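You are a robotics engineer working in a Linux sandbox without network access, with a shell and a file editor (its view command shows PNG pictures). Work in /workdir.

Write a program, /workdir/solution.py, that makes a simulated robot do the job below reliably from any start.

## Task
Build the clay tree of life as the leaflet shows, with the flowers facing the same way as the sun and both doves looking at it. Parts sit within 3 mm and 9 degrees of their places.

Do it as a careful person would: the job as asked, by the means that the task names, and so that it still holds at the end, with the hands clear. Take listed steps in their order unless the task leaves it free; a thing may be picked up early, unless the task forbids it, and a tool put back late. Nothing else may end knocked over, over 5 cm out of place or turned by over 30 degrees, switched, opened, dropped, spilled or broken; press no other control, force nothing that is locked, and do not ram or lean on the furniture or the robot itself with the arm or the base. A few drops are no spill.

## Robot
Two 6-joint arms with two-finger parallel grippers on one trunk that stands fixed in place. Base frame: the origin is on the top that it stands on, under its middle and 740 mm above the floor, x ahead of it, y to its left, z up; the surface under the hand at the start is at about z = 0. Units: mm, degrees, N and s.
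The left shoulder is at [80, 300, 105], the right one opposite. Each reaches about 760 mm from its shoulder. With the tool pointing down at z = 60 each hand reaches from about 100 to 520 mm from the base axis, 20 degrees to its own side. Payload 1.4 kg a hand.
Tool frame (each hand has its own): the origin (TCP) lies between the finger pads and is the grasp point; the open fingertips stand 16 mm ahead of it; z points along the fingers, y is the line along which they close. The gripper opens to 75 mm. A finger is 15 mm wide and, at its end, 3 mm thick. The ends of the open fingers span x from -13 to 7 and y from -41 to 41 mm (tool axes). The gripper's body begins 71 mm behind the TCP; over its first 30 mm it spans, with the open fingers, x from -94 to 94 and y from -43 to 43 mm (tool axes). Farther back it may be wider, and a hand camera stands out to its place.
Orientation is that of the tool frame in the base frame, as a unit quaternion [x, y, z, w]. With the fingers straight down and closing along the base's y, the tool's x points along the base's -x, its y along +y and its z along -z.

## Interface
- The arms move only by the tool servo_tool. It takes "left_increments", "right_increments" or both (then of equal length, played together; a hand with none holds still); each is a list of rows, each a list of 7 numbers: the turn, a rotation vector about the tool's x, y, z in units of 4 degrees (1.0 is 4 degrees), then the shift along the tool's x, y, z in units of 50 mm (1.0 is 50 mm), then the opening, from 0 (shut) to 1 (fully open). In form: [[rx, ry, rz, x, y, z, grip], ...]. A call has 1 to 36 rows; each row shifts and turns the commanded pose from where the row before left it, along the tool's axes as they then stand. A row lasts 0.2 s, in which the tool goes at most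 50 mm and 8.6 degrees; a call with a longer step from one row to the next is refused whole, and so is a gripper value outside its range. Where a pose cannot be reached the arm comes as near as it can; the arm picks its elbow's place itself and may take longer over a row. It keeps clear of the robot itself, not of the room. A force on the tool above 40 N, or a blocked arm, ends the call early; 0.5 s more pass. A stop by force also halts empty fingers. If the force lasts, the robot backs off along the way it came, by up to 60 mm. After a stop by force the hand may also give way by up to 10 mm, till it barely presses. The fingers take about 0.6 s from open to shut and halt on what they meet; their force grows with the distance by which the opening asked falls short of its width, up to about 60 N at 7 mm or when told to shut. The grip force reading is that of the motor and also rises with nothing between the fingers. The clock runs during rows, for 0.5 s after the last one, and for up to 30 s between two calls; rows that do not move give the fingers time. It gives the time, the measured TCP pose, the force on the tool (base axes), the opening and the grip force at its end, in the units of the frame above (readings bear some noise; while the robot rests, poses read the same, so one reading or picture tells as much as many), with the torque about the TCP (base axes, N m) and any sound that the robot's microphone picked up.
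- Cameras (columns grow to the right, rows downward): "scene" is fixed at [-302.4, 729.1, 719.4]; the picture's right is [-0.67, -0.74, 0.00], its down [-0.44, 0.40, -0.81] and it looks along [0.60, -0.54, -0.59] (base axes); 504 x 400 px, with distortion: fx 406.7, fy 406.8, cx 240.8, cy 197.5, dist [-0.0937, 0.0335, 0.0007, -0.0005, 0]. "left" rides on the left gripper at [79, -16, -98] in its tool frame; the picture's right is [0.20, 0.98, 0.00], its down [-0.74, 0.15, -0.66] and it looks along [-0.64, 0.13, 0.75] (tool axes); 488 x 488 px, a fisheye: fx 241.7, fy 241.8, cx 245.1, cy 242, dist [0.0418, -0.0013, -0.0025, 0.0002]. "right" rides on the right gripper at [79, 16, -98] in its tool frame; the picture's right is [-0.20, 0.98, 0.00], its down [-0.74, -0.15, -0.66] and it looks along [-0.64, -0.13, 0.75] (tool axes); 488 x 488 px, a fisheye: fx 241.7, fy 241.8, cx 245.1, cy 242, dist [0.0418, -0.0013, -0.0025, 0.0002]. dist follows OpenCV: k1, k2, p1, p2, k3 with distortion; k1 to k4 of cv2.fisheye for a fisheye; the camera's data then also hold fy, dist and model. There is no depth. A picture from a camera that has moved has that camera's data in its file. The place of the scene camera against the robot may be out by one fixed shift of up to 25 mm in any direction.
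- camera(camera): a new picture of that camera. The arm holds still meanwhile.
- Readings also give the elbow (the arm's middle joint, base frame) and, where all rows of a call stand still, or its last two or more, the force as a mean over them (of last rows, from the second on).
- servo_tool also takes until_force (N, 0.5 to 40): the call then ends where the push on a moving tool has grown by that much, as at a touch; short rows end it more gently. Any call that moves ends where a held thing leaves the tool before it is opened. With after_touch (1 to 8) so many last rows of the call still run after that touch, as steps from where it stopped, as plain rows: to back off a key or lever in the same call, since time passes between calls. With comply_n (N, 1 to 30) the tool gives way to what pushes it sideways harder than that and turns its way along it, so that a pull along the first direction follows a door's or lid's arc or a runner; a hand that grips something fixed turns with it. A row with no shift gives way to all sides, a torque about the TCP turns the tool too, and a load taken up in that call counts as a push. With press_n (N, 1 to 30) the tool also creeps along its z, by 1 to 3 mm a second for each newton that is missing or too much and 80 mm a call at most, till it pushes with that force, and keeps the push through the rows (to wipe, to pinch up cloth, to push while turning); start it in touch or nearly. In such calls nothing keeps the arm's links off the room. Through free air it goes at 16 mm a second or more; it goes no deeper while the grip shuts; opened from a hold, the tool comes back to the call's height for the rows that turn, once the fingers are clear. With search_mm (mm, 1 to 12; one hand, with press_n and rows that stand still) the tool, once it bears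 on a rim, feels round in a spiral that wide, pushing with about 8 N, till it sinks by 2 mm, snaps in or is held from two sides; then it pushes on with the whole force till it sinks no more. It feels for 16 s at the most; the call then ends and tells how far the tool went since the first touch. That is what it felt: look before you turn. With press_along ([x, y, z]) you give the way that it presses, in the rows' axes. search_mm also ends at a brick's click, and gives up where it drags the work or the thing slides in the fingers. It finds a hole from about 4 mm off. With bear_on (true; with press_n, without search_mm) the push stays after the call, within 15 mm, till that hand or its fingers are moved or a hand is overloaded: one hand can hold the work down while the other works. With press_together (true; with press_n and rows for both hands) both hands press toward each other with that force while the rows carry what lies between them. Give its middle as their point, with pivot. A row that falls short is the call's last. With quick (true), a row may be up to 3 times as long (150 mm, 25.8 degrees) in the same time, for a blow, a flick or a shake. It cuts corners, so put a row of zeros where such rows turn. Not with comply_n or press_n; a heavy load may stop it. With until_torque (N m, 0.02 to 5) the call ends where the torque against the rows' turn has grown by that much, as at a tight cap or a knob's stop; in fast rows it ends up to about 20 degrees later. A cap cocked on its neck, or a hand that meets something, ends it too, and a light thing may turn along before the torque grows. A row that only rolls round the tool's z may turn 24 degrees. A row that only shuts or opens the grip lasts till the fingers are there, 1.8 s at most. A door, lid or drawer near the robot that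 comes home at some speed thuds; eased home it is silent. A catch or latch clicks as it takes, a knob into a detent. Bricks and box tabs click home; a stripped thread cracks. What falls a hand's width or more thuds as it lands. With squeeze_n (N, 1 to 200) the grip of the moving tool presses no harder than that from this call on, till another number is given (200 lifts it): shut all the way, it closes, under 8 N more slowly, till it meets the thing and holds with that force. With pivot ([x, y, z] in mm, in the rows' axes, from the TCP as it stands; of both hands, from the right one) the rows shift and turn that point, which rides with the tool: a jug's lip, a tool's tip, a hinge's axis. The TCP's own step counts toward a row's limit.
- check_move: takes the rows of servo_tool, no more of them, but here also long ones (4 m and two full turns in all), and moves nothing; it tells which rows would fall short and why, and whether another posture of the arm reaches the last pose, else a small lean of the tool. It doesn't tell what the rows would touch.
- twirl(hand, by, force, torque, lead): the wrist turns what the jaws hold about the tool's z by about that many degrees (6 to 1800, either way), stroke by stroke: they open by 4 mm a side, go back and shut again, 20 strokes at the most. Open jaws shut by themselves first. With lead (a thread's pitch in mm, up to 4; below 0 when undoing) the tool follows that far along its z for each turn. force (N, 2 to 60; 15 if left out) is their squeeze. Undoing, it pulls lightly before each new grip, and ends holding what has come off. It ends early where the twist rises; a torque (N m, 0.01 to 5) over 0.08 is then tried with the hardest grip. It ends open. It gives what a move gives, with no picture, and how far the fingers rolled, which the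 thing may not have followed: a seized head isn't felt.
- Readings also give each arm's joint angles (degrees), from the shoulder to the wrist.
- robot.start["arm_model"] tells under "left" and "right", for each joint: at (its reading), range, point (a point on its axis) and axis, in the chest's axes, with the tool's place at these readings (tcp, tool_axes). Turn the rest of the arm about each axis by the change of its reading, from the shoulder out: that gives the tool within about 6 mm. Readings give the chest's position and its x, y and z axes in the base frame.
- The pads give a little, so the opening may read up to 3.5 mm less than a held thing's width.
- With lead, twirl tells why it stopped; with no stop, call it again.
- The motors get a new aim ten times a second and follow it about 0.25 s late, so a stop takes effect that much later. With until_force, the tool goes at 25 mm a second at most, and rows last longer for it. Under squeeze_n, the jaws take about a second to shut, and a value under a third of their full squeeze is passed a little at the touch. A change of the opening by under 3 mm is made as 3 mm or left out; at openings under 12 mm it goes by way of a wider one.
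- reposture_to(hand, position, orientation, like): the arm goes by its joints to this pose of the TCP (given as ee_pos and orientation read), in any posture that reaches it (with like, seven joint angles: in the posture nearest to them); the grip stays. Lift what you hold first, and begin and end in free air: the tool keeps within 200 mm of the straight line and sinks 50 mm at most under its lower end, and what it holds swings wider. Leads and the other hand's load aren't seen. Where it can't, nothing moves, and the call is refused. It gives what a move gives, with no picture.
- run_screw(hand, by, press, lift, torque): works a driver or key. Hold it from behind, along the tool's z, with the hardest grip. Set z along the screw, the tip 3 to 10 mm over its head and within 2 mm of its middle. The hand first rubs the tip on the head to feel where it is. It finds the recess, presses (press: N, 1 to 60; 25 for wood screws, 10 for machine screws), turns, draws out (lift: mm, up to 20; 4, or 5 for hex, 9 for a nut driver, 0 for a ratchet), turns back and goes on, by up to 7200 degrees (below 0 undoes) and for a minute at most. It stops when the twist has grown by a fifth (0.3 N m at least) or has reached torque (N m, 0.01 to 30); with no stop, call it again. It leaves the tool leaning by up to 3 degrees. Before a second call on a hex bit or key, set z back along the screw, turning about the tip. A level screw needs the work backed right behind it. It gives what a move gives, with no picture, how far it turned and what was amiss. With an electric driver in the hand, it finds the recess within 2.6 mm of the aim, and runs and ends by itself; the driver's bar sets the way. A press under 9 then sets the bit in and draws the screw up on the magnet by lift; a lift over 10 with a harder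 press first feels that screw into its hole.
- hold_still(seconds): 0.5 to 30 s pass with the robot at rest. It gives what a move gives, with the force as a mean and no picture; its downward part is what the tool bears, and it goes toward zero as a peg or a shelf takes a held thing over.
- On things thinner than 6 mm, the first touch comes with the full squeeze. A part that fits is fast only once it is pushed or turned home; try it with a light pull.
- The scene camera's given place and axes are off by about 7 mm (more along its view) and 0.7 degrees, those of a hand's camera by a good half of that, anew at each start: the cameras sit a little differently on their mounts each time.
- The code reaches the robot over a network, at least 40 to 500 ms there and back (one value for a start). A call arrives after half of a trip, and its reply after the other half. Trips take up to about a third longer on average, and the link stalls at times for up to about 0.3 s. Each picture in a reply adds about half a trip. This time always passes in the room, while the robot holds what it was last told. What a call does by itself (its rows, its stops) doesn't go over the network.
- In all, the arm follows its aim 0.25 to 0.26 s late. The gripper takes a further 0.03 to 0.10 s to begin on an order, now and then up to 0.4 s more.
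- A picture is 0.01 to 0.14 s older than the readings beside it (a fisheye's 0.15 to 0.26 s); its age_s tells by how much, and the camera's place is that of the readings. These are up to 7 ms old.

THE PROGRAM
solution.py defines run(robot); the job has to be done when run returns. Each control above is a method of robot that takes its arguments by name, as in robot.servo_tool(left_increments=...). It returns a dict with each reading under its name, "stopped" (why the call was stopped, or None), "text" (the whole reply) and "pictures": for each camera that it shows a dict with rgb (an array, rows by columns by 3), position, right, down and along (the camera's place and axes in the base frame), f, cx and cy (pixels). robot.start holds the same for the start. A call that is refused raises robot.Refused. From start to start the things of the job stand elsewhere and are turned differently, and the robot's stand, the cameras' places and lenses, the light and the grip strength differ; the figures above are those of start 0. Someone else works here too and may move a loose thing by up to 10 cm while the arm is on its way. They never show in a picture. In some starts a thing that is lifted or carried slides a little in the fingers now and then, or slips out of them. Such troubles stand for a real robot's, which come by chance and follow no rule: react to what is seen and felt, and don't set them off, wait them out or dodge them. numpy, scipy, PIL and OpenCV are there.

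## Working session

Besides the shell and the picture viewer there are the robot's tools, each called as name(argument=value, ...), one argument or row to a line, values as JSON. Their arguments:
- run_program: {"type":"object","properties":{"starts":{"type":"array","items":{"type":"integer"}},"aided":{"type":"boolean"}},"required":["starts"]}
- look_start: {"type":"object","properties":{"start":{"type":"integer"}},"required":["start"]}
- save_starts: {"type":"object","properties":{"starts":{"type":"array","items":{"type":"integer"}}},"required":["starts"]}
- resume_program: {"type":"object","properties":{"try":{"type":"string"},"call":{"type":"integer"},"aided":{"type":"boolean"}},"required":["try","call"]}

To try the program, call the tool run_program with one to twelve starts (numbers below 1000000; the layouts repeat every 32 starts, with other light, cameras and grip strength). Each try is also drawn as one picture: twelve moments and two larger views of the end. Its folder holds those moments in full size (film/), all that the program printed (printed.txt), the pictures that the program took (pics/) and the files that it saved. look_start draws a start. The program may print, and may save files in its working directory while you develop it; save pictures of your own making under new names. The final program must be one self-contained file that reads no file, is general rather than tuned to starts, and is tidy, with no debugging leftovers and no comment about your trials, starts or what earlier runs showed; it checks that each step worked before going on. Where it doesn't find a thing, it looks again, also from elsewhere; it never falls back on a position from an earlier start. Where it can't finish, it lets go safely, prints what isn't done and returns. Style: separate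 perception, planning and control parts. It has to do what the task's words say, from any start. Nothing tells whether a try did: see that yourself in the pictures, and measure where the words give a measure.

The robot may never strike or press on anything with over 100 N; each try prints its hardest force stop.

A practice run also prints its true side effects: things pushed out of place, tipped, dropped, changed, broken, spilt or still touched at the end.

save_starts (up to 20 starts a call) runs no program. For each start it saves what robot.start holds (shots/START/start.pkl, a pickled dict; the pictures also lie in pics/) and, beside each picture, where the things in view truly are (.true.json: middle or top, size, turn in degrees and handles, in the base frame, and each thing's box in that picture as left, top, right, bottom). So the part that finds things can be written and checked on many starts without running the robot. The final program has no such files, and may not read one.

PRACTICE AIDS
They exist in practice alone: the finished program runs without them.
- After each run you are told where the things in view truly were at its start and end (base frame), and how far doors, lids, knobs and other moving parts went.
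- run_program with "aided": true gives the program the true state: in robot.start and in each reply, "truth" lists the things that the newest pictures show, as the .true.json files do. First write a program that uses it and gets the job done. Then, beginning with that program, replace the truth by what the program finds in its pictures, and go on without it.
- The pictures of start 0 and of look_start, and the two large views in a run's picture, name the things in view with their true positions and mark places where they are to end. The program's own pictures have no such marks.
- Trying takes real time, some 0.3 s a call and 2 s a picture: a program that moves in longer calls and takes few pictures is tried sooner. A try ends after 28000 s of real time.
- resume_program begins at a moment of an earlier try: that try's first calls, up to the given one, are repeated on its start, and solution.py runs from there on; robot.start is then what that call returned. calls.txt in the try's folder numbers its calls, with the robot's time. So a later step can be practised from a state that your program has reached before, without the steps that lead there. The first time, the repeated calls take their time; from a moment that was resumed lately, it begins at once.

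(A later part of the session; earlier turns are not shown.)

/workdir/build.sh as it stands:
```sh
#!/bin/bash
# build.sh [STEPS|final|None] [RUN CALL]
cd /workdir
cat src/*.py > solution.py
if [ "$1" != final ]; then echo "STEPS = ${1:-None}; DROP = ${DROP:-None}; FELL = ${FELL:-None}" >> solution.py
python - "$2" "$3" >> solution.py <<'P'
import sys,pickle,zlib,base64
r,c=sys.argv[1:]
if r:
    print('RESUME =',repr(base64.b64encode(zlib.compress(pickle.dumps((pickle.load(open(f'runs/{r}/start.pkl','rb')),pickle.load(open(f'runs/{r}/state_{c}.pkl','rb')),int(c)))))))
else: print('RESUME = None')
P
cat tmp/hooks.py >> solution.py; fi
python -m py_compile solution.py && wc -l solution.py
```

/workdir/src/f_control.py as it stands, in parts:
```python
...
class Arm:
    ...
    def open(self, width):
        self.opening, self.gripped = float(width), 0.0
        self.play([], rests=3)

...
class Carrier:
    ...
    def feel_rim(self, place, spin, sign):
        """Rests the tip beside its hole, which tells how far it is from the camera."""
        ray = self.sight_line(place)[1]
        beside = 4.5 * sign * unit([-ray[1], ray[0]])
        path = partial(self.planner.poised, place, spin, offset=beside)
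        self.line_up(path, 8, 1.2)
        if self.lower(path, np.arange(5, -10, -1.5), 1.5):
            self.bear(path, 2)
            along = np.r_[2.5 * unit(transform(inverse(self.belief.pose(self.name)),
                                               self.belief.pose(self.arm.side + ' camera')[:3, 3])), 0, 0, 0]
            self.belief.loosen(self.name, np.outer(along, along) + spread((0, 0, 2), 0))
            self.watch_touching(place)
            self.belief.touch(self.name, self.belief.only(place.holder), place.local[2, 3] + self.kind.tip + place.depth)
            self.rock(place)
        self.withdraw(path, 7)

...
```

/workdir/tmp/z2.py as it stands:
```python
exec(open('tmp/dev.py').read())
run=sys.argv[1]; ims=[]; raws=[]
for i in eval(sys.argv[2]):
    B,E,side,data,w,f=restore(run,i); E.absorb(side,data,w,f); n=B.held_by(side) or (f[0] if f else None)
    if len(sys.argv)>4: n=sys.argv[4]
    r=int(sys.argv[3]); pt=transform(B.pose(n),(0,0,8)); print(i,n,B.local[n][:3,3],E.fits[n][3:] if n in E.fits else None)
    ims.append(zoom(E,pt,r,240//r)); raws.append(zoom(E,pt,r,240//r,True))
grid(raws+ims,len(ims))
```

View /workdir/tmp/o.png

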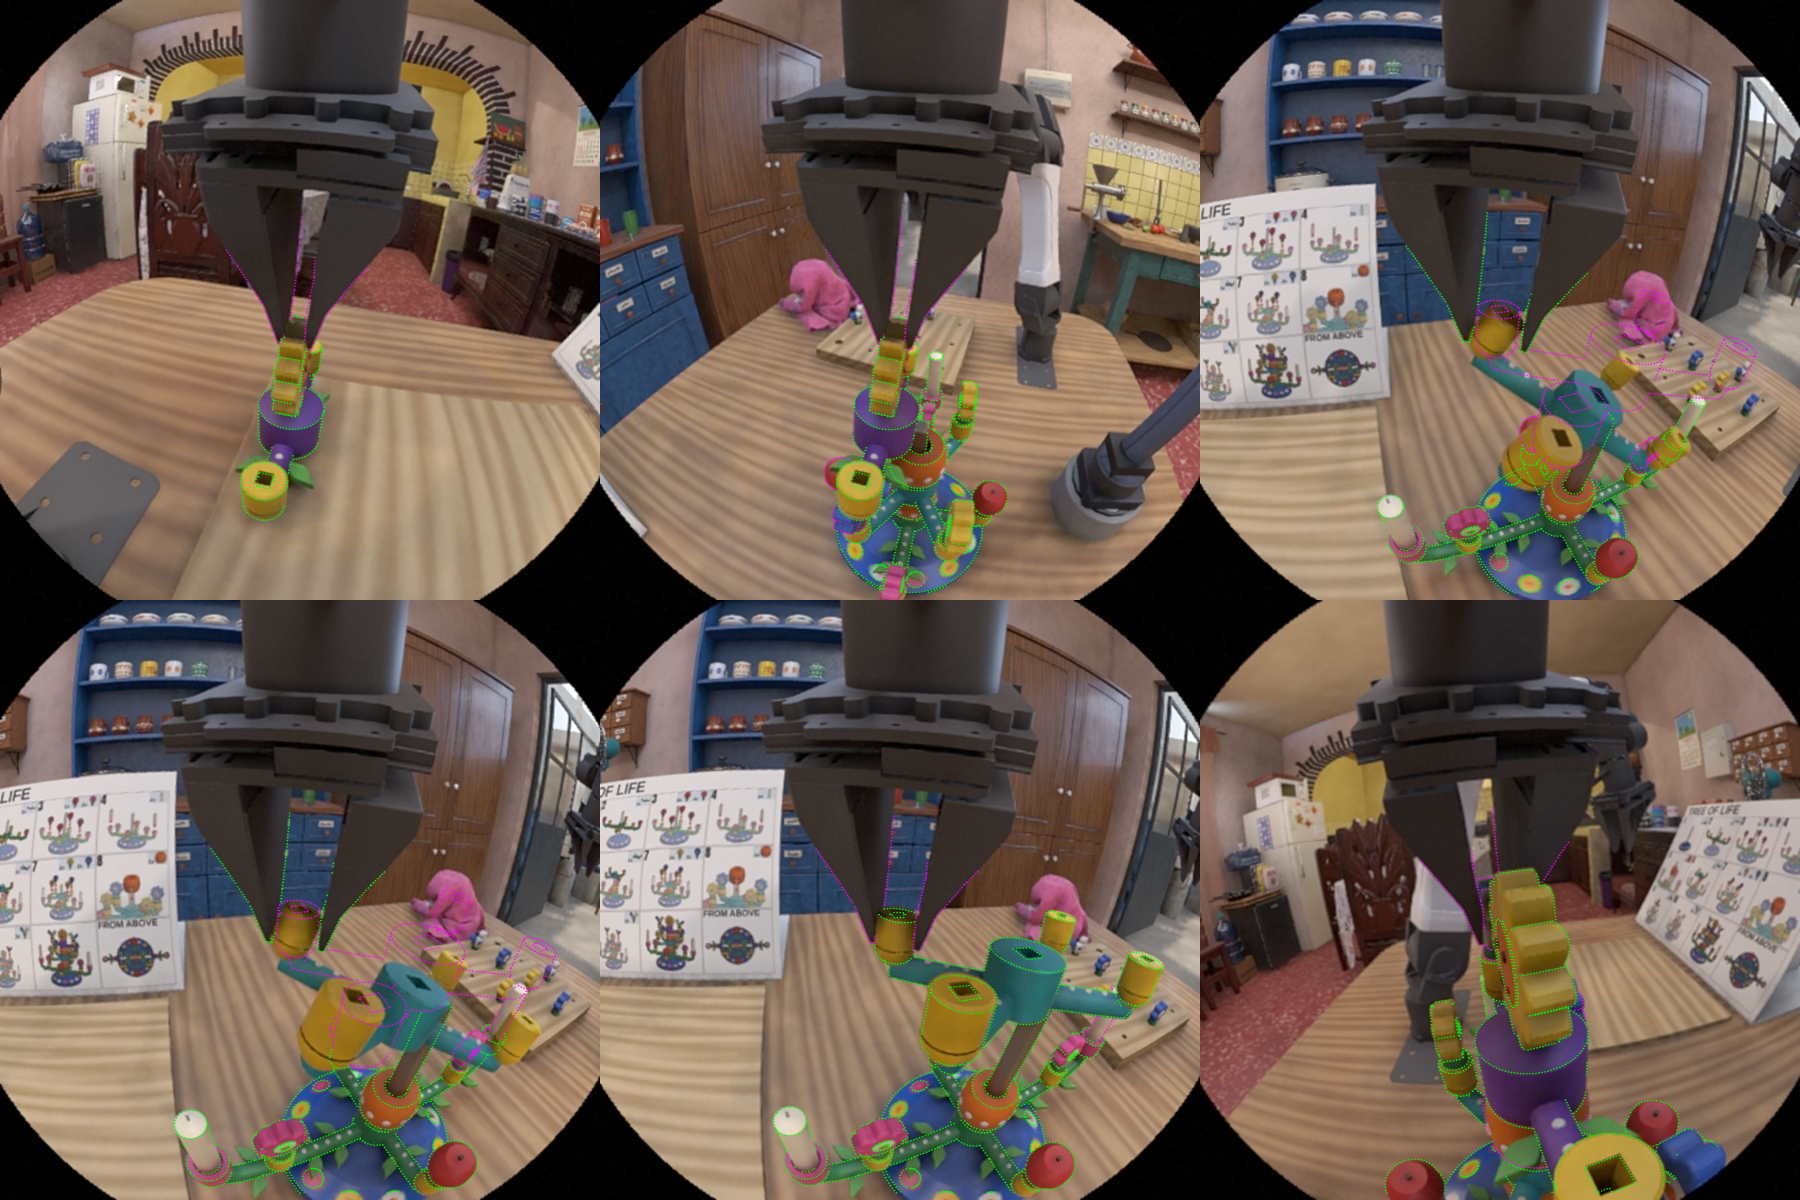

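```bash
cd /workdir && awk '$1>=180 && $1<=243' runs/035_start62/log.txt | cut -c1-200; awk '$1>=288 && $1<=345' runs/035_start62/log.txt | cut -c1-200; python tmp/z2.py 035_start62 "[50,52,53,56]" 40
```

```text
180 look 48 l pifl2:63/84  
181    l 0 199.9,-171.7,48.3 lag -0.1,0.9,0.7 F -1,2,0 w 11.1 
182 NOTE jolt [0 0] 0.82 pink flower 2 -0.1,-2.7,-0.0,-0.1,-0.1,-1.0
182 look 49 l yefl2:70/88 pifl2:67/74 ca2:93/100 blfl1:65/80 yefl1:74/87 do1:71/76 pifl1:77/83 blfl2:92/89 ca1:50/98  
183    l 1 198.9,-171.4,77.7 lag 0.3,-0.6,2.4 F 0,-0,-2 w 11.1 
184 look 50 l absent ['dove 2'] pifl2:75/86 inhand 5.6,0.1,25.5 
184 plug
184 approach
185    l 31 212.4,178.4,132.1 lag -0.1,0.5,-0.5 F 1,-0,1 w 11.1 tip 1.2,-2.2,26.1 lean -5.4,5.0 yaw 0.3 
186 look 51 l pifl2:76/84 grbo1:82/89 tip 0.4,-2.3,26.7 lean -5.5,5.2 yaw 0.3 inhand 5.6,0.1,25.5 sd 0.9 
186 dip
186 line_up
187    l lag 3.6,-1.8,-0.6 F -0,-0,1 w 11.1 tip -1.9,0.5,6.0 lean -4.9,4.7 yaw 0.1 
188    l lag -0.4,0.3,0.8 F -0,1,-1 w 11.1 tip 1.8,-1.6,4.7 lean -4.8,4.8 yaw -0.1 
189 look 52 l pifl2:63/80 grbo1:81/92 tip 1.6,-1.2,4.5 lean -4.8,4.8 yaw 0.0 inhand 5.7,0.1,25.4 sd 0.9 
189 lower
190    l lag -1.6,-1.0,1.1 F 0,-1,2 w 11.1 tip 2.9,-0.6,1.4 lean -4.9,5.1 yaw 0.1 
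191    l lag 0.3,1.6,-0.4 F -1,0,-1 w 11.1 tip 1.1,-3.3,0.4 lean -4.8,5.2 yaw -0.4 
192    l lag 0.2,1.7,-1.1 F 0,0,1 w 11.1 tip 1.2,-3.3,-0.1 lean -4.9,5.2 yaw -0.3 
193    l lag 0.5,0.8,-1.0 F 1,-0,-0 w 11.1 tip 0.8,-2.4,-1.4 lean -4.6,5.1 yaw -0.1 
194    l lag 0.5,1.0,-1.4 F 1,0,2 w 11.1 tip 0.7,-2.6,-2.2 lean -4.6,5.1 yaw -0.3 
195    l lag -1.1,3.5,-1.6 F 1,0,-0 w 11.1 tip 0.7,-1.7,-2.8 lean -4.7,4.8 yaw -0.2 
196    l lag -1.8,4.4,-2.5 F 1,-1,0 w 11.1 tip -0.3,-0.9,-2.7 lean -4.8,5.0 yaw -0.2 
197    l lag -3.0,5.3,-3.1 F 0,-2,0 w 11.1 tip -0.8,-0.5,-1.9 lean -5.0,5.5 yaw -0.2 
198    l lag -4.1,6.2,-3.1 F 0,-2,1 w 11.1 tip -1.3,0.4,-1.1 lean -5.2,5.6 yaw -0.2 
199    l lag -3.8,5.2,-3.3 F 1,-1,1 w 11.1 tip -3.3,3.0,-0.1 lean -5.2,5.6 yaw -0.3 
200    l lag -2.7,3.9,-2.1 F 0,-0,-0 w 11.1 tip -6.4,6.4,-0.2 lean -4.9,5.2 yaw -0.3 
201    l lag -1.6,1.3,-1.2 F -0,1,-1 w 11.1 tip -3.7,5.5,-0.9 lean -2.2,2.1 yaw -0.4 
202    l lag -1.1,1.2,-1.6 F -0,-0,-0 w 11.1 tip 0.4,0.3,-0.3 lean 0.1,0.2 yaw -0.6 
202 push_home
203    l lag -1.5,2.7,-1.9 F 0,-0,0 w 11.1 tip 0.5,0.8,-0.6 lean -0.1,-0.2 yaw -0.3 
204    l lag -2.0,4.4,-2.0 F -2,-0,-0 w 11.1 tip 0.3,1.0,-1.7 lean 0.1,-0.5 yaw -0.5 
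205    l lag -2.1,3.8,-2.8 F 0,-0,1 w 11.1 tip 0.3,1.6,-2.0 lean 0.1,-0.5 yaw -0.3 
206    l lag -2.3,6.0,-2.8 F 1,-1,3 w 11.1 tip 0.0,1.0,-3.4 lean 0.2,-0.4 yaw -0.3 
207    l lag -2.6,5.7,-3.7 F -1,-1,3 w 11.1 tip 0.2,1.2,-4.0 lean 0.2,-0.3 yaw -0.1 
208    l lag 0.8,1.8,-1.2 F -0,0,0 w 11.1 tip -0.9,-1.5,-3.0 lean 0.1,0.1 yaw -0.6 
209 look 53 l pifl2:48/74 grbo1:85/88 tip 0.5,-1.2,-2.0 lean -0.0,-0.5 yaw -1.5 inhand 5.7,0.1,25.3 sd 0.9 
209 LEFT 12.5 origin 0.5,-1.4,11.7
210    l lag -1.5,1.8,-0.4 F -0,-1,-0 w 11.1 tip 1.8,-2.0,7.4 lean -0.4,0.1 yaw -0.8 
210 feel_rim
210 line_up
211    l lag -0.2,0.5,-1.2 F 1,0,-0 w 11.1 tip -4.2,-1.2,9.2 lean -0.1,0.3 yaw 0.1 
212    l lag 0.9,-0.6,-0.1 F -0,0,0 w 11.1 tip -5.5,0.1,8.1 lean 0.2,0.1 yaw 0.1 
213 look 54 l pifl2:60/83 grbo1:83/89 tip -5.8,0.4,7.6 lean 0.3,0.8 yaw 0.2 inhand 5.7,0.1,25.3 sd 0.9 
214    l lag 0.6,-0.1,0.6 F -0,0,-1 w 11.1 tip -5.2,-0.5,7.3 lean 0.3,0.1 yaw 0.0 
215 look 55 l pifl2:61/81 grbo1:85/86 tip -5.1,-0.2,7.3 lean 0.2,0.2 yaw 0.0 inhand 5.7,0.1,25.2 sd 0.8 
215 lower
216    l lag 1.3,-0.6,-0.3 F 1,-1,0 w 11.1 tip -5.9,0.2,5.3 lean 0.2,-0.1 yaw -0.2 
217    l lag 0.7,0.2,-1.0 F 1,-0,1 w 11.1 tip -5.0,-0.4,4.6 lean -0.0,-0.3 yaw 0.1 
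218    l lag 0.2,1.4,-1.5 F -0,0,1 w 11.1 tip -4.5,-1.7,3.5 lean -0.1,-0.2 yaw 0.2 
219    l lag -0.9,2.4,-1.4 F -0,-0,-1 w 11.1 tip -4.0,-1.0,3.8 lean -0.0,-0.2 yaw 0.3 
220 look 56 l pifl2:64/78 grbo1:84/90 tip -4.8,-0.7,4.2 lean -0.1,-0.2 yaw 0.2 inhand 6.2,-0.0,24.6 sd 2.2 
220 NOTE touch tip -4.8,-0.7,4.2 lean -0.1,-0.2 yaw 0.2 inhand 6.2,-0.0,24.6 sd 2.2
220 touched tip -4.7,-1.1,0.0 lean -0.1,-0.3 yaw 0.2 inhand 7.5,0.0,28.6 sd 2.9
221    l lag -2.5,0.8,0.0 F -1,-0,-1 w 11.1 tip -1.7,-1.0,7.0 lean -0.2,-0.3 yaw 0.5 
221 dip
221 line_up
222    l lag 1.3,1.2,-0.1 F 1,1,0 w 11.1 tip 0.3,0.1,5.5 lean -4.9,-4.7 yaw -0.2 
223    l lag -0.4,-0.3,-0.1 F 0,-1,0 w 11.1 tip 1.9,1.6,5.6 lean -5.1,-4.8 yaw 0.1 
224 look 57 l pifl2:57/92 grbo1:83/92 tip 1.9,-3.2,5.6 lean -4.9,-3.2 yaw -0.3 inhand 3.8,0.5,30.1 sd 1.5 
225    l lag 0.4,-0.7,0.2 F -0,0,-1 w 11.1 tip 1.0,2.2,5.2 lean -4.9,-4.8 yaw -0.1 
226 look 58 l pifl2:62/97 grbo1:83/91 tip 1.3,2.1,5.2 lean -4.8,-4.4 yaw 0.0 inhand 3.6,0.6,30.3 sd 1.2 
226 lower
227    l lag 1.0,-0.4,0.3 F 0,-0,0 w 11.1 tip 0.4,2.1,2.2 lean -4.9,-5.3 yaw -0.1 
228    l lag -0.3,0.0,-0.7 F -0,-0,1 w 11.1 tip 1.7,1.7,0.7 lean -4.8,-5.3 yaw 0.1 
229    l lag -0.7,-0.2,-0.9 F -1,1,0 w 11.1 tip 2.0,1.9,-0.2 lean -4.8,-5.3 yaw 0.1 
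230    l lag -0.6,0.4,-1.3 F 0,0,1 w 11.1 tip 2.0,1.3,-1.0 lean -4.9,-5.3 yaw -0.1 
231    l lag -1.4,0.2,-0.3 F -0,0,0 w 11.1 tip 1.0,3.6,-2.1 lean -4.6,-5.6 yaw 0.3 
232    l lag -0.4,-0.4,-0.1 F 0,-1,0 w 11.1 tip -1.9,2.5,-3.4 lean -4.4,-5.7 yaw 0.2 
233    l lag -0.1,0.1,-1.2 F 0,-0,0 w 11.1 tip -2.2,2.0,-3.5 lean -4.2,-5.7 yaw 0.2 
234    l lag -0.6,-1.1,-0.9 F 0,-0,0 w 11.1 tip -3.5,1.5,-4.0 lean -4.4,-5.7 yaw 0.3 
235    l lag 0.0,-1.0,-0.5 F -0,1,1 w 11.1 tip -5.8,-0.2,-4.8 lean -4.4,-5.8 yaw -0.1 
236    l lag 0.3,0.3,-0.9 F -0,0,2 w 11.1 tip -3.6,0.8,-5.3 lean -2.0,-3.5 yaw 0.7 
237    l lag 1.6,1.2,-0.9 F -2,-0,3 w 11.1 tip -2.5,0.8,-5.5 lean 0.8,-0.5 yaw 0.7 
237 push_home
238    l lag 0.2,2.2,-1.9 F -1,-1,3 w 11.1 tip -1.7,1.3,-5.6 lean 0.8,-0.4 yaw 0.7 
239    l lag 0.1,3.7,-2.6 F 0,-0,7 w 11.1 tip -2.1,1.5,-6.0 lean 0.6,-0.4 yaw 0.5 
240    l lag -0.5,4.8,-3.6 F -2,-0,7 w 11.1 tip -2.1,2.1,-6.3 lean 0.7,-0.5 yaw 0.5 
241    l lag 2.8,0.3,-0.7 F -2,1,2 w 11.1 tip -3.3,0.3,-5.8 lean 0.7,-0.3 yaw 0.4 
242 look 59 l pifl2:52/88 grbo1:84/91 tip -3.7,-0.8,-3.8 lean 0.8,-1.1 yaw 0.6 inhand 3.2,0.6,30.4 sd 1.1 
242 LEFT 10.3 origin -3.5,-1.1,9.9
243    l lag -1.0,0.1,0.9 F 1,-0,-1 w 11.1 tip 1.5,0.4,6.1 lean -0.3,-0.6 yaw 0.5 
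243 dip
243 line_up
288    l lag -0.9,-1.9,1.0 F 1,-1,0 w 11.1 tip 1.2,2.1,6.0 lean -0.5,-0.3 yaw 0.1 
288 feel_rim
288 line_up
289    l lag 1.4,-0.6,0.7 F -2,1,-1 w 11.1 tip 3.1,1.0,7.3 lean 0.0,0.2 yaw 0.3 
290    l lag 0.3,1.3,-1.6 F -1,1,-1 w 11.1 tip 3.9,-0.8,9.5 lean 0.4,-0.0 yaw -0.0 
291    l lag 0.8,-0.2,0.8 F 0,0,-0 w 11.1 tip 3.4,0.9,7.2 lean 0.3,-0.1 yaw -0.5 
292 look 66 l pifl2:51/88 grbo1:85/90 tip 3.1,2.0,4.9 lean 0.4,1.7 yaw -0.6 inhand 2.5,0.6,30.6 sd 0.8 
293    l lag -0.7,0.1,0.0 F -0,1,-2 w 11.1 tip 5.4,0.2,7.9 lean -0.3,0.4 yaw 0.0 
294 look 67 l pifl2:67/95 grbo1:87/87 tip 5.8,0.6,8.2 lean -0.3,0.4 yaw 0.2 inhand 2.5,0.6,30.6 sd 0.8 
294 lower
295    l lag 0.7,-0.4,-0.2 F -0,0,0 w 11.1 tip 3.8,1.1,5.2 lean 0.0,-0.3 yaw -0.0 
296    l lag -0.3,0.6,-0.2 F 0,-0,-0 w 11.1 tip 4.8,0.1,3.7 lean 0.1,-0.2 yaw -0.2 
297    l lag 0.5,0.1,0.5 F 0,-0,0 w 11.1 tip 3.9,0.7,1.5 lean 0.1,-0.3 yaw -0.1 
298    l lag 0.3,0.2,-0.1 F 1,0,0 w 11.1 tip 4.1,0.6,0.6 lean 0.2,-0.4 yaw -0.2 
299    l lag -0.2,1.0,-0.3 F 1,0,0 w 11.1 tip 4.6,-0.3,-0.7 lean 0.0,-0.2 yaw -0.2 
300    l lag 0.5,0.4,-0.8 F 2,-1,1 w 11.1 tip 3.8,0.5,-1.7 lean 0.2,-0.4 yaw -0.3 
301    l lag -0.2,1.0,-1.0 F 1,-0,1 w 11.1 tip 4.6,-0.3,-3.0 lean 0.0,-0.2 yaw -0.2 
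302    l lag -0.2,1.2,-1.2 F 1,2,0 w 11.1 tip 4.6,-0.5,-4.2 lean 0.0,-0.2 yaw -0.2 
303    l lag 0.3,0.7,-1.6 F 1,0,4 w 11.1 tip 4.2,0.2,-5.3 lean -0.0,-0.3 yaw -0.1 
304    l lag -0.2,1.3,-1.0 F 1,-1,1 w 11.1 tip 4.1,0.9,-5.3 lean 0.0,-0.2 yaw 0.1 
305 look 68 l pifl2:61/94 grbo1:84/89 tip 4.2,-0.1,-3.5 lean 0.2,-1.4 yaw -0.2 inhand 2.6,0.6,30.3 sd 2.3 
305 NOTE touch tip 4.2,-0.1,-3.5 lean 0.2,-1.4 yaw -0.2 inhand 2.6,0.6,30.3 sd 2.3
305 touched tip 4.2,0.2,-0.0 lean 0.2,-1.3 yaw -0.2 inhand 1.7,0.5,27.0 sd 3.0
306    l lag -1.8,1.0,-0.1 F -0,-1,-0 w 11.1 tip 6.5,-0.0,7.1 lean -0.1,-0.5 yaw 0.3 
306 dip
306 line_up
307    l lag 0.5,-1.2,-0.1 F 1,-2,0 w 11.1 tip 0.6,-0.0,5.6 lean -4.4,4.9 yaw 0.2 
308    l lag 1.3,0.2,-0.6 F 1,0,0 w 11.1 tip 0.1,-1.7,6.1 lean -5.0,5.1 yaw -0.4 
309    l lag 0.6,-0.5,0.2 F -0,0,-0 w 11.1 tip 0.7,-1.1,5.3 lean -4.9,5.2 yaw 0.0 
310 look 69 l pifl2:52/87 grbo1:84/90 tip -0.2,3.3,3.1 lean -5.0,7.2 yaw 0.4 inhand 5.4,0.2,25.9 sd 1.5 
311    l lag 0.7,2.0,0.1 F 0,0,-2 w 11.1 tip 1.2,-3.7,5.4 lean -5.5,5.5 yaw -0.1 
312    l lag -2.3,0.1,-0.6 F 1,-1,1 w 11.1 tip 3.6,-1.2,6.2 lean -4.8,4.5 yaw 0.2 
313    l lag 0.2,-0.5,0.7 F 1,-0,1 w 11.1 tip 1.4,-0.8,4.9 lean -5.1,4.7 yaw -0.1 
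314 look 70 l pifl2:63/95 grbo1:85/90 tip 1.4,0.0,4.8 lean -5.1,4.5 yaw 0.1 inhand 5.6,0.1,25.9 sd 1.2 
314 lower
315    l lag -0.4,-0.7,0.7 F 0,0,1 w 11.1 tip 1.7,-0.7,1.8 lean -4.8,4.8 yaw 0.3 
316    l lag 0.1,0.2,0.0 F 2,-1,1 w 11.1 tip 1.3,-1.7,-0.0 lean -4.9,5.0 yaw -0.1 
317    l lag 0.0,0.3,-1.2 F 1,-0,0 w 11.1 tip 1.3,-1.7,-0.0 lean -4.9,5.0 yaw -0.1 
318    l lag 0.3,-0.0,-1.0 F 1,-0,1 w 11.1 tip 1.0,-1.4,-1.4 lean -4.9,5.0 yaw -0.1 
319    l lag 0.9,0.3,-1.1 F 1,-0,1 w 11.1 tip 0.6,-1.8,-2.5 lean -5.1,5.1 yaw -0.2 
320    l lag 0.7,0.4,-1.4 F 1,-0,2 w 11.1 tip 0.9,-2.0,-3.4 lean -5.2,5.2 yaw -0.1 
321    l lag -0.6,2.6,-1.0 F -1,-0,-0 w 11.1 tip 0.3,-1.3,-4.4 lean -4.9,5.0 yaw -0.1 
322    l lag -2.3,3.2,-2.0 F 1,-2,1 w 11.1 tip 0.1,-0.6,-4.4 lean -5.0,5.5 yaw -0.1 
323    l lag -2.3,5.0,-2.3 F 2,-2,1 w 11.1 tip -1.4,-0.8,-4.1 lean -5.2,5.9 yaw -0.3 
324    l lag -3.5,6.1,-2.8 F 1,-2,2 w 11.1 tip -2.0,-0.6,-3.3 lean -5.2,6.3 yaw -0.4 
325    l lag -4.8,7.4,-3.3 F -0,-3,-0 w 11.1 tip -2.3,-0.3,-2.0 lean -5.4,6.5 yaw -0.4 
326    l lag -4.5,7.4,-3.6 F 0,-1,1 w 11.1 tip -4.4,1.3,-0.5 lean -5.4,6.7 yaw -0.6 
327    l lag -0.6,2.3,-0.8 F -1,-0,1 w 11.1 tip -4.3,3.7,-1.2 lean -2.6,2.5 yaw -0.3 
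328    l lag 1.4,0.3,-0.6 F -0,1,-0 w 11.1 tip -1.9,0.9,-1.5 lean 0.0,0.2 yaw -0.4 
328 push_home
329    l lag 1.1,1.2,-1.3 F 0,0,0 w 11.1 tip -2.0,1.5,-2.0 lean 0.0,-0.1 yaw -0.2 
330    l lag -0.4,1.6,-1.8 F -0,0,3 w 11.1 tip -1.1,2.5,-2.7 lean 0.1,-0.2 yaw -0.0 
331    l lag -0.3,1.7,-2.4 F -0,0,5 w 11.1 tip -1.0,2.4,-2.9 lean -0.2,-0.2 yaw -0.1 
332    l lag -1.3,2.6,-3.1 F 1,0,8 w 11.1 tip -0.6,2.9,-3.2 lean -0.1,-0.2 yaw -0.0 
333    l lag 0.7,-0.8,-0.9 F 1,-1,3 w 11.1 tip -0.8,1.3,-2.5 lean -0.1,-0.2 yaw -0.2 
334 look 71 l pifl2:57/96 grbo1:85/88 tip -0.3,0.4,-0.6 lean -0.2,-1.4 yaw 0.1 inhand 5.4,0.1,25.9 sd 1.1 
334 LEFT 13.0 origin -0.4,0.0,13.1
335    l lag -0.8,0.1,-0.9 F 1,-0,-1 w 11.1 tip 0.9,-0.2,7.9 lean -0.3,0.1 yaw -0.0 
335 dip
335 line_up
336    l lag 1.2,1.1,-0.5 F 0,-0,1 w 11.1 tip 0.5,-4.4,5.9 lean -4.7,-4.6 yaw -0.2 
337    l lag 1.1,-0.1,0.4 F 0,-0,-0 w 11.1 tip 0.7,-2.9,5.1 lean -4.7,-5.0 yaw -0.1 
338 look 72 l pifl2:66/96 grbo1:85/91 tip 0.0,-2.6,3.7 lean -4.6,-3.4 yaw 0.3 inhand 5.4,0.1,26.0 sd 1.0 
339    l lag -1.8,-0.0,-0.2 F -1,2,-2 w 11.1 tip 4.0,-3.3,5.6 lean -5.4,-4.6 yaw -0.0 
340    l lag -1.4,0.1,0.2 F -1,0,0 w 11.1 tip 3.1,-3.2,5.2 lean -4.7,-4.9 yaw 0.2 
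341    l lag 0.3,0.1,0.1 F 1,-0,1 w 11.1 tip 1.7,-3.1,5.4 lean -5.1,-5.0 yaw -0.0 
342 look 73 l pifl2:62/97 grbo1:86/92 tip 2.2,-2.9,5.5 lean -5.1,-5.2 yaw -0.0 inhand 5.5,0.1,26.0 sd 0.9 
342 lower
343    l lag 1.4,-1.1,-0.2 F -0,0,-1 w 11.1 tip 0.5,-1.5,2.7 lean -4.8,-5.5 yaw 0.1 
344    l lag 1.0,-1.2,-0.3 F -0,0,-0 w 11.1 tip 0.8,-1.7,0.3 lean -4.8,-5.1 yaw 0.3 
345    l lag 0.6,-1.6,-0.4 F 0,0,-1 w 11.1 tip 1.1,-1.4,-0.9 lean -4.7,-5.1 yaw 0.4 
50 pink flower 2 [ 5.65  0.15 25.53] (np.float64(0.7467223731237262), np.float64(0.8583333333333333))
52 pink flower 2 [ 5.65  0.11 25.44] (np.float64(0.6339198369401402), np.float64(0.7958333333333333))
53 pink flower 2 [ 5.65  0.09 25.35] (np.float64(0.4787110938489855), np.float64(0.7375))
56 pink flower 2 [ 6.17 -0.03 24.6 ] (np.float64(0.6436456626090852), np.float64(0.7833333333333333))
```

View /workdir/tmp/o.png

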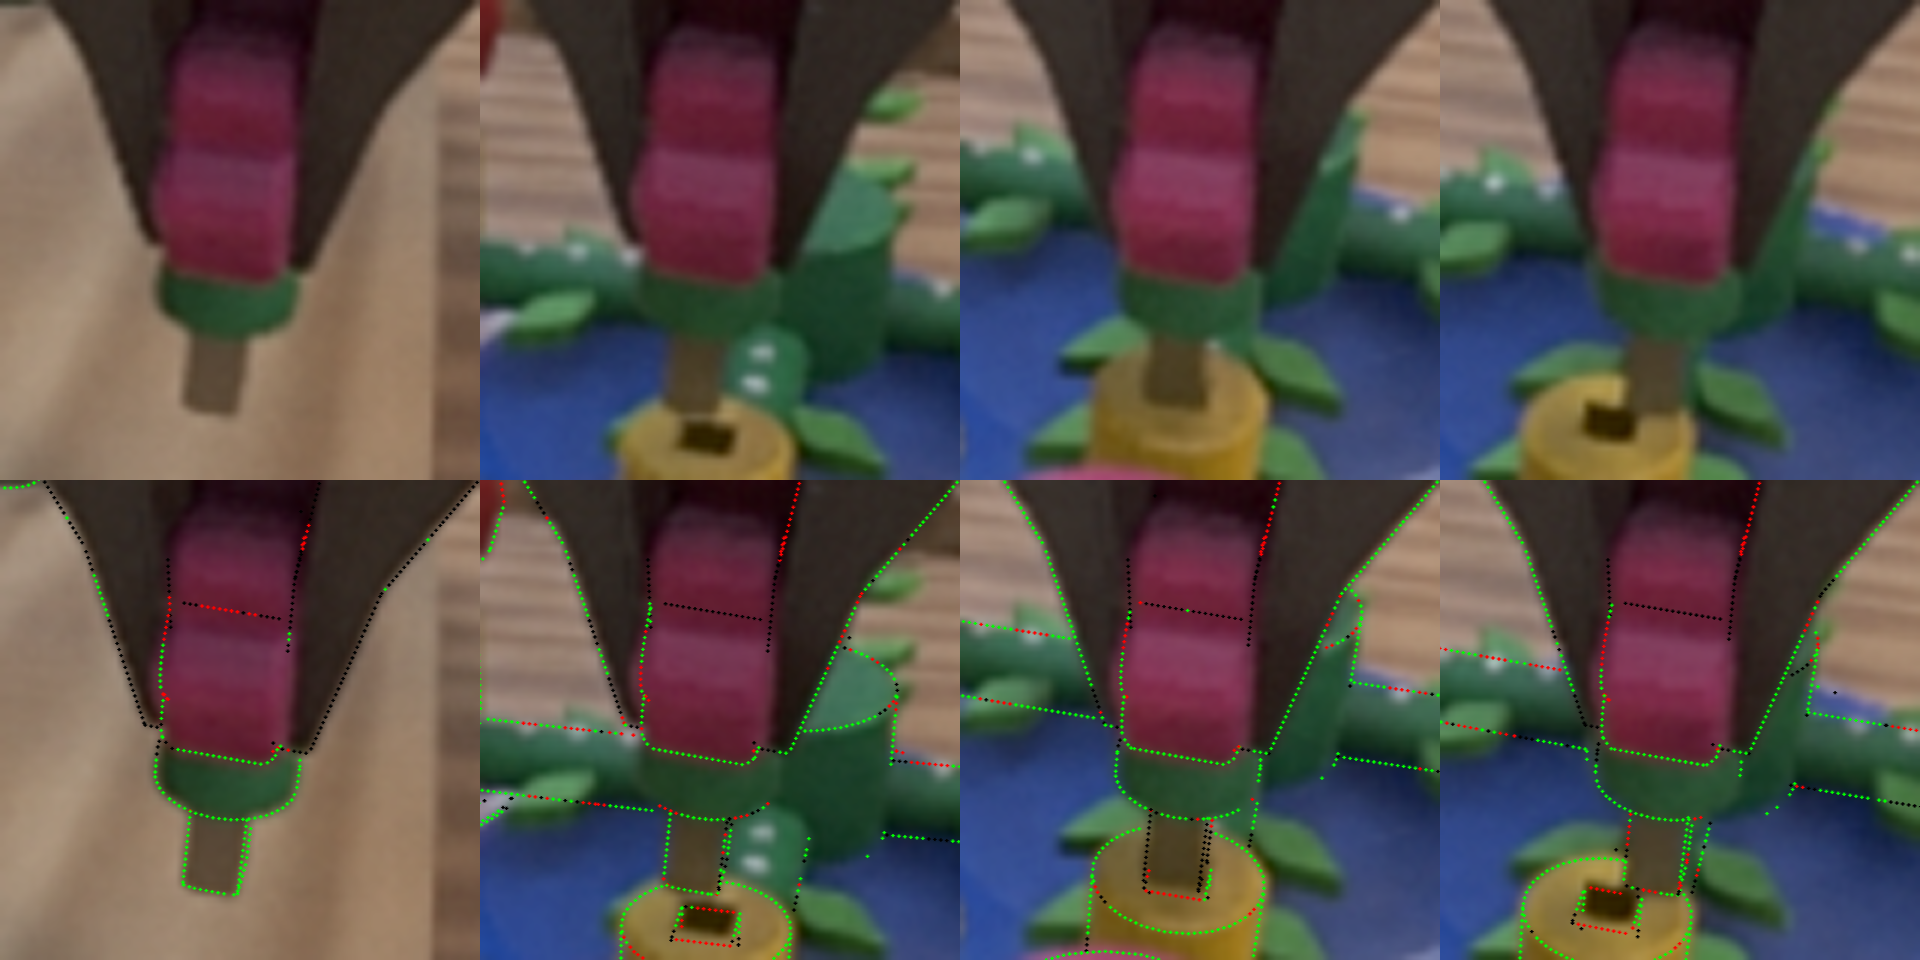

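```bash
cd /workdir && grep -B4 "NOTE touch" runs/0{26,33,35}_start*/log.txt | grep -E "lag|NOTE touch" | sed 's/runs.//; s/.log.txt//' | cut -c1-120 | tail -120; python - <<'E'
import glob,collections
C=collections.Counter()
for f in glob.glob('/workdir/runs/026_*/log.txt')+glob.glob('/workdir/runs/035_*/log.txt'):
    n=0
    for l in open(f):
        w=l.split()
        if len(w)<2: continue
        if w[1]=='FILL': n=0; k=w[2]
        if w[1]=='dip': n+=1
        if w[1]=='PLACED' and n: C[n]+=1
print(C)
E
```

```text
026_start43-669    r lag -0.2,-0.9,-1.0 F -0,2,2 w 12.0 tip -4.4,1.5,-0.0 lean 0.1,-0.1 yaw 0.0 
026_start43-670    r lag -0.6,-1.0,-2.0 F 0,2,3 w 12.0 tip -3.9,1.9,-0.5 lean -0.0,-0.5 yaw -0.1 
026_start43-671    r lag -0.3,-2.5,-3.8 F -1,-2,-1 w 12.0 tip -4.2,0.7,-0.2 lean -0.3,-0.3 yaw -0.0 
026_start43:672 NOTE touch tip -4.0,-0.1,0.8 lean -0.0,-1.0 yaw 0.2 inhand 13.1,-0.1,25.1 sd 2.3
026_start45-287    r lag -0.3,-0.9,-1.0 F 1,2,0 w 12.9 tip 4.7,-0.6,0.1 lean -0.3,-0.3 yaw 14.8 
026_start45-288    r lag -0.2,-1.4,-1.6 F 1,2,1 w 12.9 tip 4.6,-0.1,-0.8 lean -0.3,-0.3 yaw 14.8 
026_start45-289    r lag -1.6,-2.9,-3.2 F 1,2,1 w 12.9 tip 5.3,-1.5,-1.2 lean -0.3,-0.2 yaw 14.8 
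026_start45:290 NOTE touch tip 5.9,-2.1,0.4 lean -0.4,-1.0 yaw 14.6 inhand 35.1,-0.1,48.3 sd 2.3
026_start47-458    r lag 0.3,-0.3,-1.0 F 0,2,4 w 11.2 tip -4.8,1.1,0.0 lean 0.2,0.0 yaw -0.2 
026_start47-459    r lag 0.3,-0.3,-2.1 F 1,1,4 w 11.2 tip -4.8,1.2,-0.4 lean 0.1,-0.1 yaw -0.1 
026_start47-460    r lag 0.8,-2.5,-2.6 F -0,-3,-1 w 11.2 tip -5.6,1.3,-0.3 lean 0.1,-0.1 yaw -0.0 
026_start47:461 NOTE touch tip -4.1,0.6,1.8 lean 1.6,-1.9 yaw -0.4 inhand 11.4,-0.0,28.8 sd 2.3
026_start49-322    r lag -0.6,0.5,-1.0 F 1,1,6 w 12.8 tip 4.9,-2.2,-3.0 lean -0.1,0.1 yaw -0.3 
026_start49-323    r lag -0.4,0.1,-1.8 F -0,-1,8 w 12.8 tip 4.8,-1.7,-3.7 lean -0.2,0.1 yaw -0.4 
026_start49-324    r lag -1.4,-2.0,-2.1 F -0,0,4 w 12.8 tip 5.0,-1.4,-3.3 lean -0.3,-0.2 yaw -0.3 
026_start49:325 NOTE touch tip 3.5,-0.1,0.5 lean -1.2,1.5 yaw -0.5 inhand 21.2,-0.1,53.1 sd 2.1
035_start52-530    r lag -0.6,-0.1,-1.3 F 1,0,6 w 11.2 tip -3.9,0.4,-1.2 lean -0.0,-0.0 yaw 0.1 
035_start52-531    r lag -0.5,-0.4,-2.5 F 0,-0,6 w 11.2 tip -3.9,0.8,-1.5 lean -0.0,-0.2 yaw 0.1 
035_start52-532    r lag -0.1,-3.0,-2.7 F 0,0,6 w 11.2 tip -4.9,1.2,-1.5 lean -0.1,-0.1 yaw 0.3 
035_start52:533 NOTE touch tip -4.1,1.7,-0.1 lean -1.1,-1.9 yaw -0.1 inhand 12.6,-0.1,27.0 sd 2.3
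035_start52-706    r lag -0.1,-0.7,-0.4 F -0,2,2 w 12.1 tip -4.3,1.4,-0.6 lean 0.1,-0.3 yaw -0.2 
035_start52-707    r lag -0.5,-0.9,-1.5 F 1,2,2 w 12.1 tip -4.0,1.7,-1.0 lean 0.0,-0.5 yaw -0.1 
035_start52-708    r lag -0.5,-2.5,-3.4 F 0,1,2 w 12.1 tip -4.5,0.5,-1.2 lean 0.0,-0.1 yaw -0.2 
035_start52:709 NOTE touch tip -4.9,0.2,0.2 lean 1.0,-1.9 yaw -0.1 inhand 12.1,-0.1,26.6 sd 2.3
035_start57-546    r lag 0.5,-1.0,-0.7 F 2,0,4 w 11.1 tip -5.1,1.4,-0.2 lean 0.3,0.4 yaw 0.1 
035_start57-547    r lag 0.5,-1.1,-2.0 F 1,0,5 w 11.1 tip -5.0,1.6,-0.5 lean 0.1,0.2 yaw -0.1 
035_start57-548    r lag -0.5,-3.1,-1.7 F -1,-2,1 w 11.1 tip -4.5,1.8,-0.7 lean 0.1,0.2 yaw 0.1 
035_start57:549 NOTE touch tip -4.7,1.6,0.8 lean -1.0,1.1 yaw -1.0 inhand 9.6,0.0,27.8 sd 2.3
035_start58-228    r lag 0.4,0.7,-0.8 F 0,0,5 w 11.0 tip -4.9,-0.6,-0.2 lean 0.0,0.1 yaw -0.4 
035_start58-229    r lag 0.1,0.8,-1.5 F -1,-2,7 w 11.0 tip -4.6,-0.7,-1.0 lean 0.0,0.1 yaw -0.4 
035_start58-230    r lag -0.5,-0.9,-1.7 F -1,-0,7 w 11.0 tip -4.4,-0.7,-0.9 lean -0.1,-0.2 yaw -0.5 
035_start58:231 NOTE touch tip -5.0,0.6,1.4 lean 0.3,1.1 yaw -0.2 inhand 8.6,0.0,28.3 sd 2.3
035_start59-232    r lag -0.5,0.6,-0.8 F 0,-0,2 w 11.2 tip -4.2,-0.3,-0.1 lean 0.4,0.1 yaw -0.5 
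035_start59-233    r lag -0.2,0.5,-1.9 F 1,-1,7 w 11.2 tip -4.5,-0.2,-0.6 lean 0.3,0.1 yaw -0.3 
035_start59-234    r lag -0.9,-1.5,-1.6 F -1,-2,4 w 11.2 tip -4.2,-0.1,-0.5 lean 0.3,0.2 yaw -0.4 
035_start59:235 NOTE touch tip -4.5,0.6,1.4 lean 0.8,1.5 yaw -0.7 inhand 8.9,0.1,28.0 sd 2.3
035_start60-303    r lag -1.0,-1.6,-1.4 F -0,2,2 w 12.8 tip 4.7,-0.5,-2.5 lean -0.0,-0.6 yaw 0.3 
035_start60-304    r lag -0.7,-2.8,-2.9 F -0,0,1 w 12.8 tip 4.4,0.9,-2.5 lean -0.1,-0.8 yaw 0.3 
035_start60-305    r lag -1.9,-4.5,-4.6 F 0,1,0 w 12.8 tip 4.1,-0.7,-2.3 lean -0.0,-0.5 yaw 0.3 
035_start60:306 NOTE touch tip 3.7,-2.1,2.2 lean -0.3,-1.7 yaw 0.1 inhand 37.0,-0.0,41.0 sd 2.3
035_start61-552    r lag 0.3,-0.8,-0.9 F 2,1,4 w 11.0 tip -4.9,1.5,-0.1 lean 0.2,0.2 yaw -0.2 
035_start61-553    r lag 0.1,-0.7,-1.9 F 0,0,6 w 11.0 tip -4.6,1.5,-0.6 lean -0.0,0.1 yaw -0.3 
035_start61-554    r lag -0.3,-2.2,-1.6 F -2,-2,3 w 11.0 tip -4.3,1.5,-0.6 lean 0.0,0.2 yaw -0.1 
035_start61:555 NOTE touch tip -5.9,2.4,1.2 lean -1.2,1.1 yaw -0.2 inhand 9.0,0.0,27.7 sd 2.3
035_start62-217    l lag 0.7,0.2,-1.0 F 1,-0,1 w 11.1 tip -5.0,-0.4,4.6 lean -0.0,-0.3 yaw 0.1 
035_start62-218    l lag 0.2,1.4,-1.5 F -0,0,1 w 11.1 tip -4.5,-1.7,3.5 lean -0.1,-0.2 yaw 0.2 
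035_start62-219    l lag -0.9,2.4,-1.4 F -0,-0,-1 w 11.1 tip -4.0,-1.0,3.8 lean -0.0,-0.2 yaw 0.3 
035_start62:220 NOTE touch tip -4.8,-0.7,4.2 lean -0.1,-0.2 yaw 0.2 inhand 6.2,-0.0,24.6 sd 2.2
035_start62-302    l lag -0.2,1.2,-1.2 F 1,2,0 w 11.1 tip 4.6,-0.5,-4.2 lean 0.0,-0.2 yaw -0.2 
035_start62-303    l lag 0.3,0.7,-1.6 F 1,0,4 w 11.1 tip 4.2,0.2,-5.3 lean -0.0,-0.3 yaw -0.1 
035_start62-304    l lag -0.2,1.3,-1.0 F 1,-1,1 w 11.1 tip 4.1,0.9,-5.3 lean 0.0,-0.2 yaw 0.1 
035_start62:305 NOTE touch tip 4.2,-0.1,-3.5 lean 0.2,-1.4 yaw -0.2 inhand 2.6,0.6,30.3 sd 2.3
035_start62-460    r lag 0.0,-0.8,-0.5 F 0,1,3 w 12.9 tip 4.1,-0.6,-2.0 lean -0.0,-0.3 yaw 15.3 
035_start62-461    r lag -0.5,-0.9,-1.6 F 0,2,3 w 12.9 tip 4.8,-0.3,-2.4 lean -0.1,-0.5 yaw 15.1 
035_start62-462    r lag -0.1,-3.9,-4.1 F 1,2,4 w 12.9 tip 3.6,-0.3,-2.3 lean -0.1,-0.6 yaw 15.3 
035_start62:463 NOTE touch tip 3.9,-1.3,0.7 lean -0.8,-1.9 yaw 15.3 inhand 33.5,-0.1,47.2 sd 2.5
Counter({1: 283, 2: 4, 6: 1})
```

```bash
cd /workdir && sed -i 's/np.arange(5, -10, -1.5), 1.5)/np.arange(5, -10, -1.5), 2.4)/' src/f_control.py && ./build.sh "[8]" 035_start60 445
```

```text
2376 solution.py
```

resume_program(
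  try="035_start60",
  call=445,
)

```text
start 60: the program ran to its end; ended at 1309 s after 73 calls; force stops 0; side effects: none; picture: runs/036_start60/film.png
truly, at the start (base frame, mm): green bough middle [349.0, 376.0, 32.0], turned -89.0 degrees; teal bough middle [211.0, 304.0, 26.0], turned -89.0 degrees; sun crown middle [153.0, 445.0, 48.0], turned -89.0 degrees; orange bead middle [227.0, 489.0, 25.0], turned -89.0 degrees; orange bead middle [228.0, 417.0, 25.0], turned -89.0 degrees; candle middle [406.0, -190.0, 44.0], turned -93.0 degrees; candle middle [398.0, -334.0, 44.0], turned -93.0 degrees; pink flower middle [336.0, -330.0, 34.0], turned -93.0 degrees; pink flower middle [221.0, -179.0, 34.0], turned -93.0 degrees; red clay apple middle [344.0, -186.0, 31.0], turned -93.0 degrees; red clay apple middle [212.0, -323.0, 31.0], turned -93.0 degrees; yellow flower middle [278.0, -254.0, 34.0], turned -93.0 degrees; yellow flower middle [282.0, -183.0, 34.0], turned -93.0 degrees; blue flower middle [216.0, -251.0, 34.0], turned -93.0 degrees; blue flower middle [340.0, -258.0, 34.0], turned -93.0 degrees; white dove middle [402.0, -262.0, 32.0], turned -93.0 degrees
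truly, at the end (base frame, mm): green bough middle [220.0, 90.0, 57.0], turned -90.0 degrees; teal bough middle [220.0, 90.0, 109.0], turned -91.0 degrees; sun crown middle [153.0, 445.0, 48.0], turned -89.0 degrees; orange bead middle [220.0, 90.0, 76.0], turned -24.0 degrees; orange bead middle [228.0, 417.0, 25.0], turned -89.0 degrees; candle middle [220.0, -33.0, 106.0], turned -93.0 degrees; candle middle [220.0, 213.0, 106.0], turned -93.0 degrees; pink flower middle [220.0, 10.0, 79.0], turned -90.0 degrees; pink flower middle [220.0, 170.0, 79.0], turned -90.0 degrees; red clay apple middle [282.0, 90.0, 76.0], turned -90.0 degrees; red clay apple middle [158.0, 90.0, 76.0], turned 0.0 degrees; yellow flower middle [278.0, -254.0, 34.0], turned -93.0 degrees; yellow flower middle [282.0, -183.0, 34.0], turned -93.0 degrees; blue flower middle [216.0, -251.0, 34.0], turned -93.0 degrees; blue flower middle [340.0, -258.0, 34.0], turned -93.0 degrees; white dove middle [402.0, -262.0, 32.0], turned -93.0 degrees
calls 518 looks 23 real 149 cpu 31
```

```bash
cd /workdir && head -50 runs/036_start60/log.txt | cut -c1-220; ./build.sh "[14]" 035_start60 700
```

```text
445 look 1 l le:82/96  
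445 look 2 r   
445 FILL teal bough [ 0.   0.  92.2] time 0
445 PLAN teal bough 1 left [31. 52. 27.] yaw -31 pitch 25 spin 0 score -0.11
445 pick
448    l 76 208.7,363.0,82.5 lag 0.3,-0.6,-0.4 F 1,-0,1 w 33.7 
449 look 3 l tebo1:85/91 fo1:82/82  
450    l 1 208.9,361.5,63.6 lag 0.7,-0.3,-0.8 F 1,-1,1 w 33.7 
451    l 1 209.7,361.5,61.4 lag -0.1,-0.2,1.1 F -1,-1,1 w 33.7 
452 look 4 l tebo1:88/95 fo1:85/82  
453    l 1 209.3,361.4,43.1 lag 0.1,0.1,-0.2 F -0,0,0 w 33.7 
454 look 5 l tebo1:84/93 fo1:84/80  
455    l 0 209.6,360.5,42.5 lag -0.0,0.5,0.1 F -2,0,1 w 18.3 
456 look 6 l cr1:88/97 tebo1:85/92 be1:88/98 fo1:83/79 grbo1:73/84 ca2:94/99 pifl2:69/89  
457    l 1 209.8,361.6,73.9 lag -0.3,-0.5,0.8 F 0,0,-3 w 18.3 
458 look 7 l tebo1:84/92 fo1:91/88 inhand 9.2,-60.6,32.4 
458 thread
458 approach
459 REPLY stopped in row 6 (left hand): the held thing left the tool; the commanded pose is now the measured one ["left joints allow a turn about the tool's z of: [50.0, -210.0]", 'stopped in row 6 (left hand): the held 
460 forget teal bough 1
461    l 1 214.2,365.1,163.6 lag -0.7,0.2,1.3 F 1,-1,-1 w 0.0 
461 NOTE search
462    l 9 206.3,317.1,143.1 lag 1.5,-0.1,-1.0 F 0,1,1 w 0.0 
463 look 8 l fo1:88/83 grbo1:69/87 be1:91/98 ca2:86/98 be2:82/89 pifl2:74/88 ap2:80/88 ap1:76/79  
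463 found teal bough 1 [201.  307.    9.4] 4 lean 0 0.89 0.94
464    l 17 262.4,323.5,119.6 lag -1.2,0.4,0.4 F -0,1,-1 w 0.0 
465 look 9 l tebo1:89/94 fo1:78/76 cr1:87/93 ca2:98/98 be1:91/99 grbo1:84/94  
465 survey
465 green bough 1 [202.2  91.3  34.3] 2 77 on
465 bead 1 [199.8 419.7   8.9] -1 2
465 bead 2 [202.7  91.5  60.6] 62 19 on
465 crown 1 [123.1 444.7   9. ] 3 1
465 foot 1 [202.2  91.4  -0.1] 2 79
465 yellow flower 1 [ 274.4 -178.7   22.1] -1 31
465 blue flower 1 [ 334.4 -251.8   22. ] -1 36
465 apple 1 [264.4  93.3  67.2] 3 45 on
465 dove 1 [ 395.9 -253.8   22. ] -2 31
465 dove 2 [ 270.7 -322.5   22. ] -1 19
465 candle 1 [206.3 -31.7  67.7] 2 38 on
465 candle 2 [197.9 214.3  67.7] 2 52 on
465 pink flower 1 [205.   11.8  67.3] 2 42 on
465 pink flower 2 [199.2 171.1  67.6] 3 44 on
465 blue flower 2 [ 210.6 -249.2   22.1] -2 16
465 apple 2 [140.3  89.   67.8] 2 29 on
465 yellow flower 2 [ 272.4 -250.5   22.1] -1 26
465 teal bough 1 [201.1 307.    9.3] 4 1
465 PLAN teal bough 1 left [31. 52. 27.] yaw -31 pitch 25 spin 0 score -0.11
465 pick
466    l 13 221.4,363.8,82.9 lag 1.4,0.1,-1.1 F 1,0,0 w 34.0 
467 look 10 l tebo1:88/94 fo1:85/83  
2376 solution.py
```

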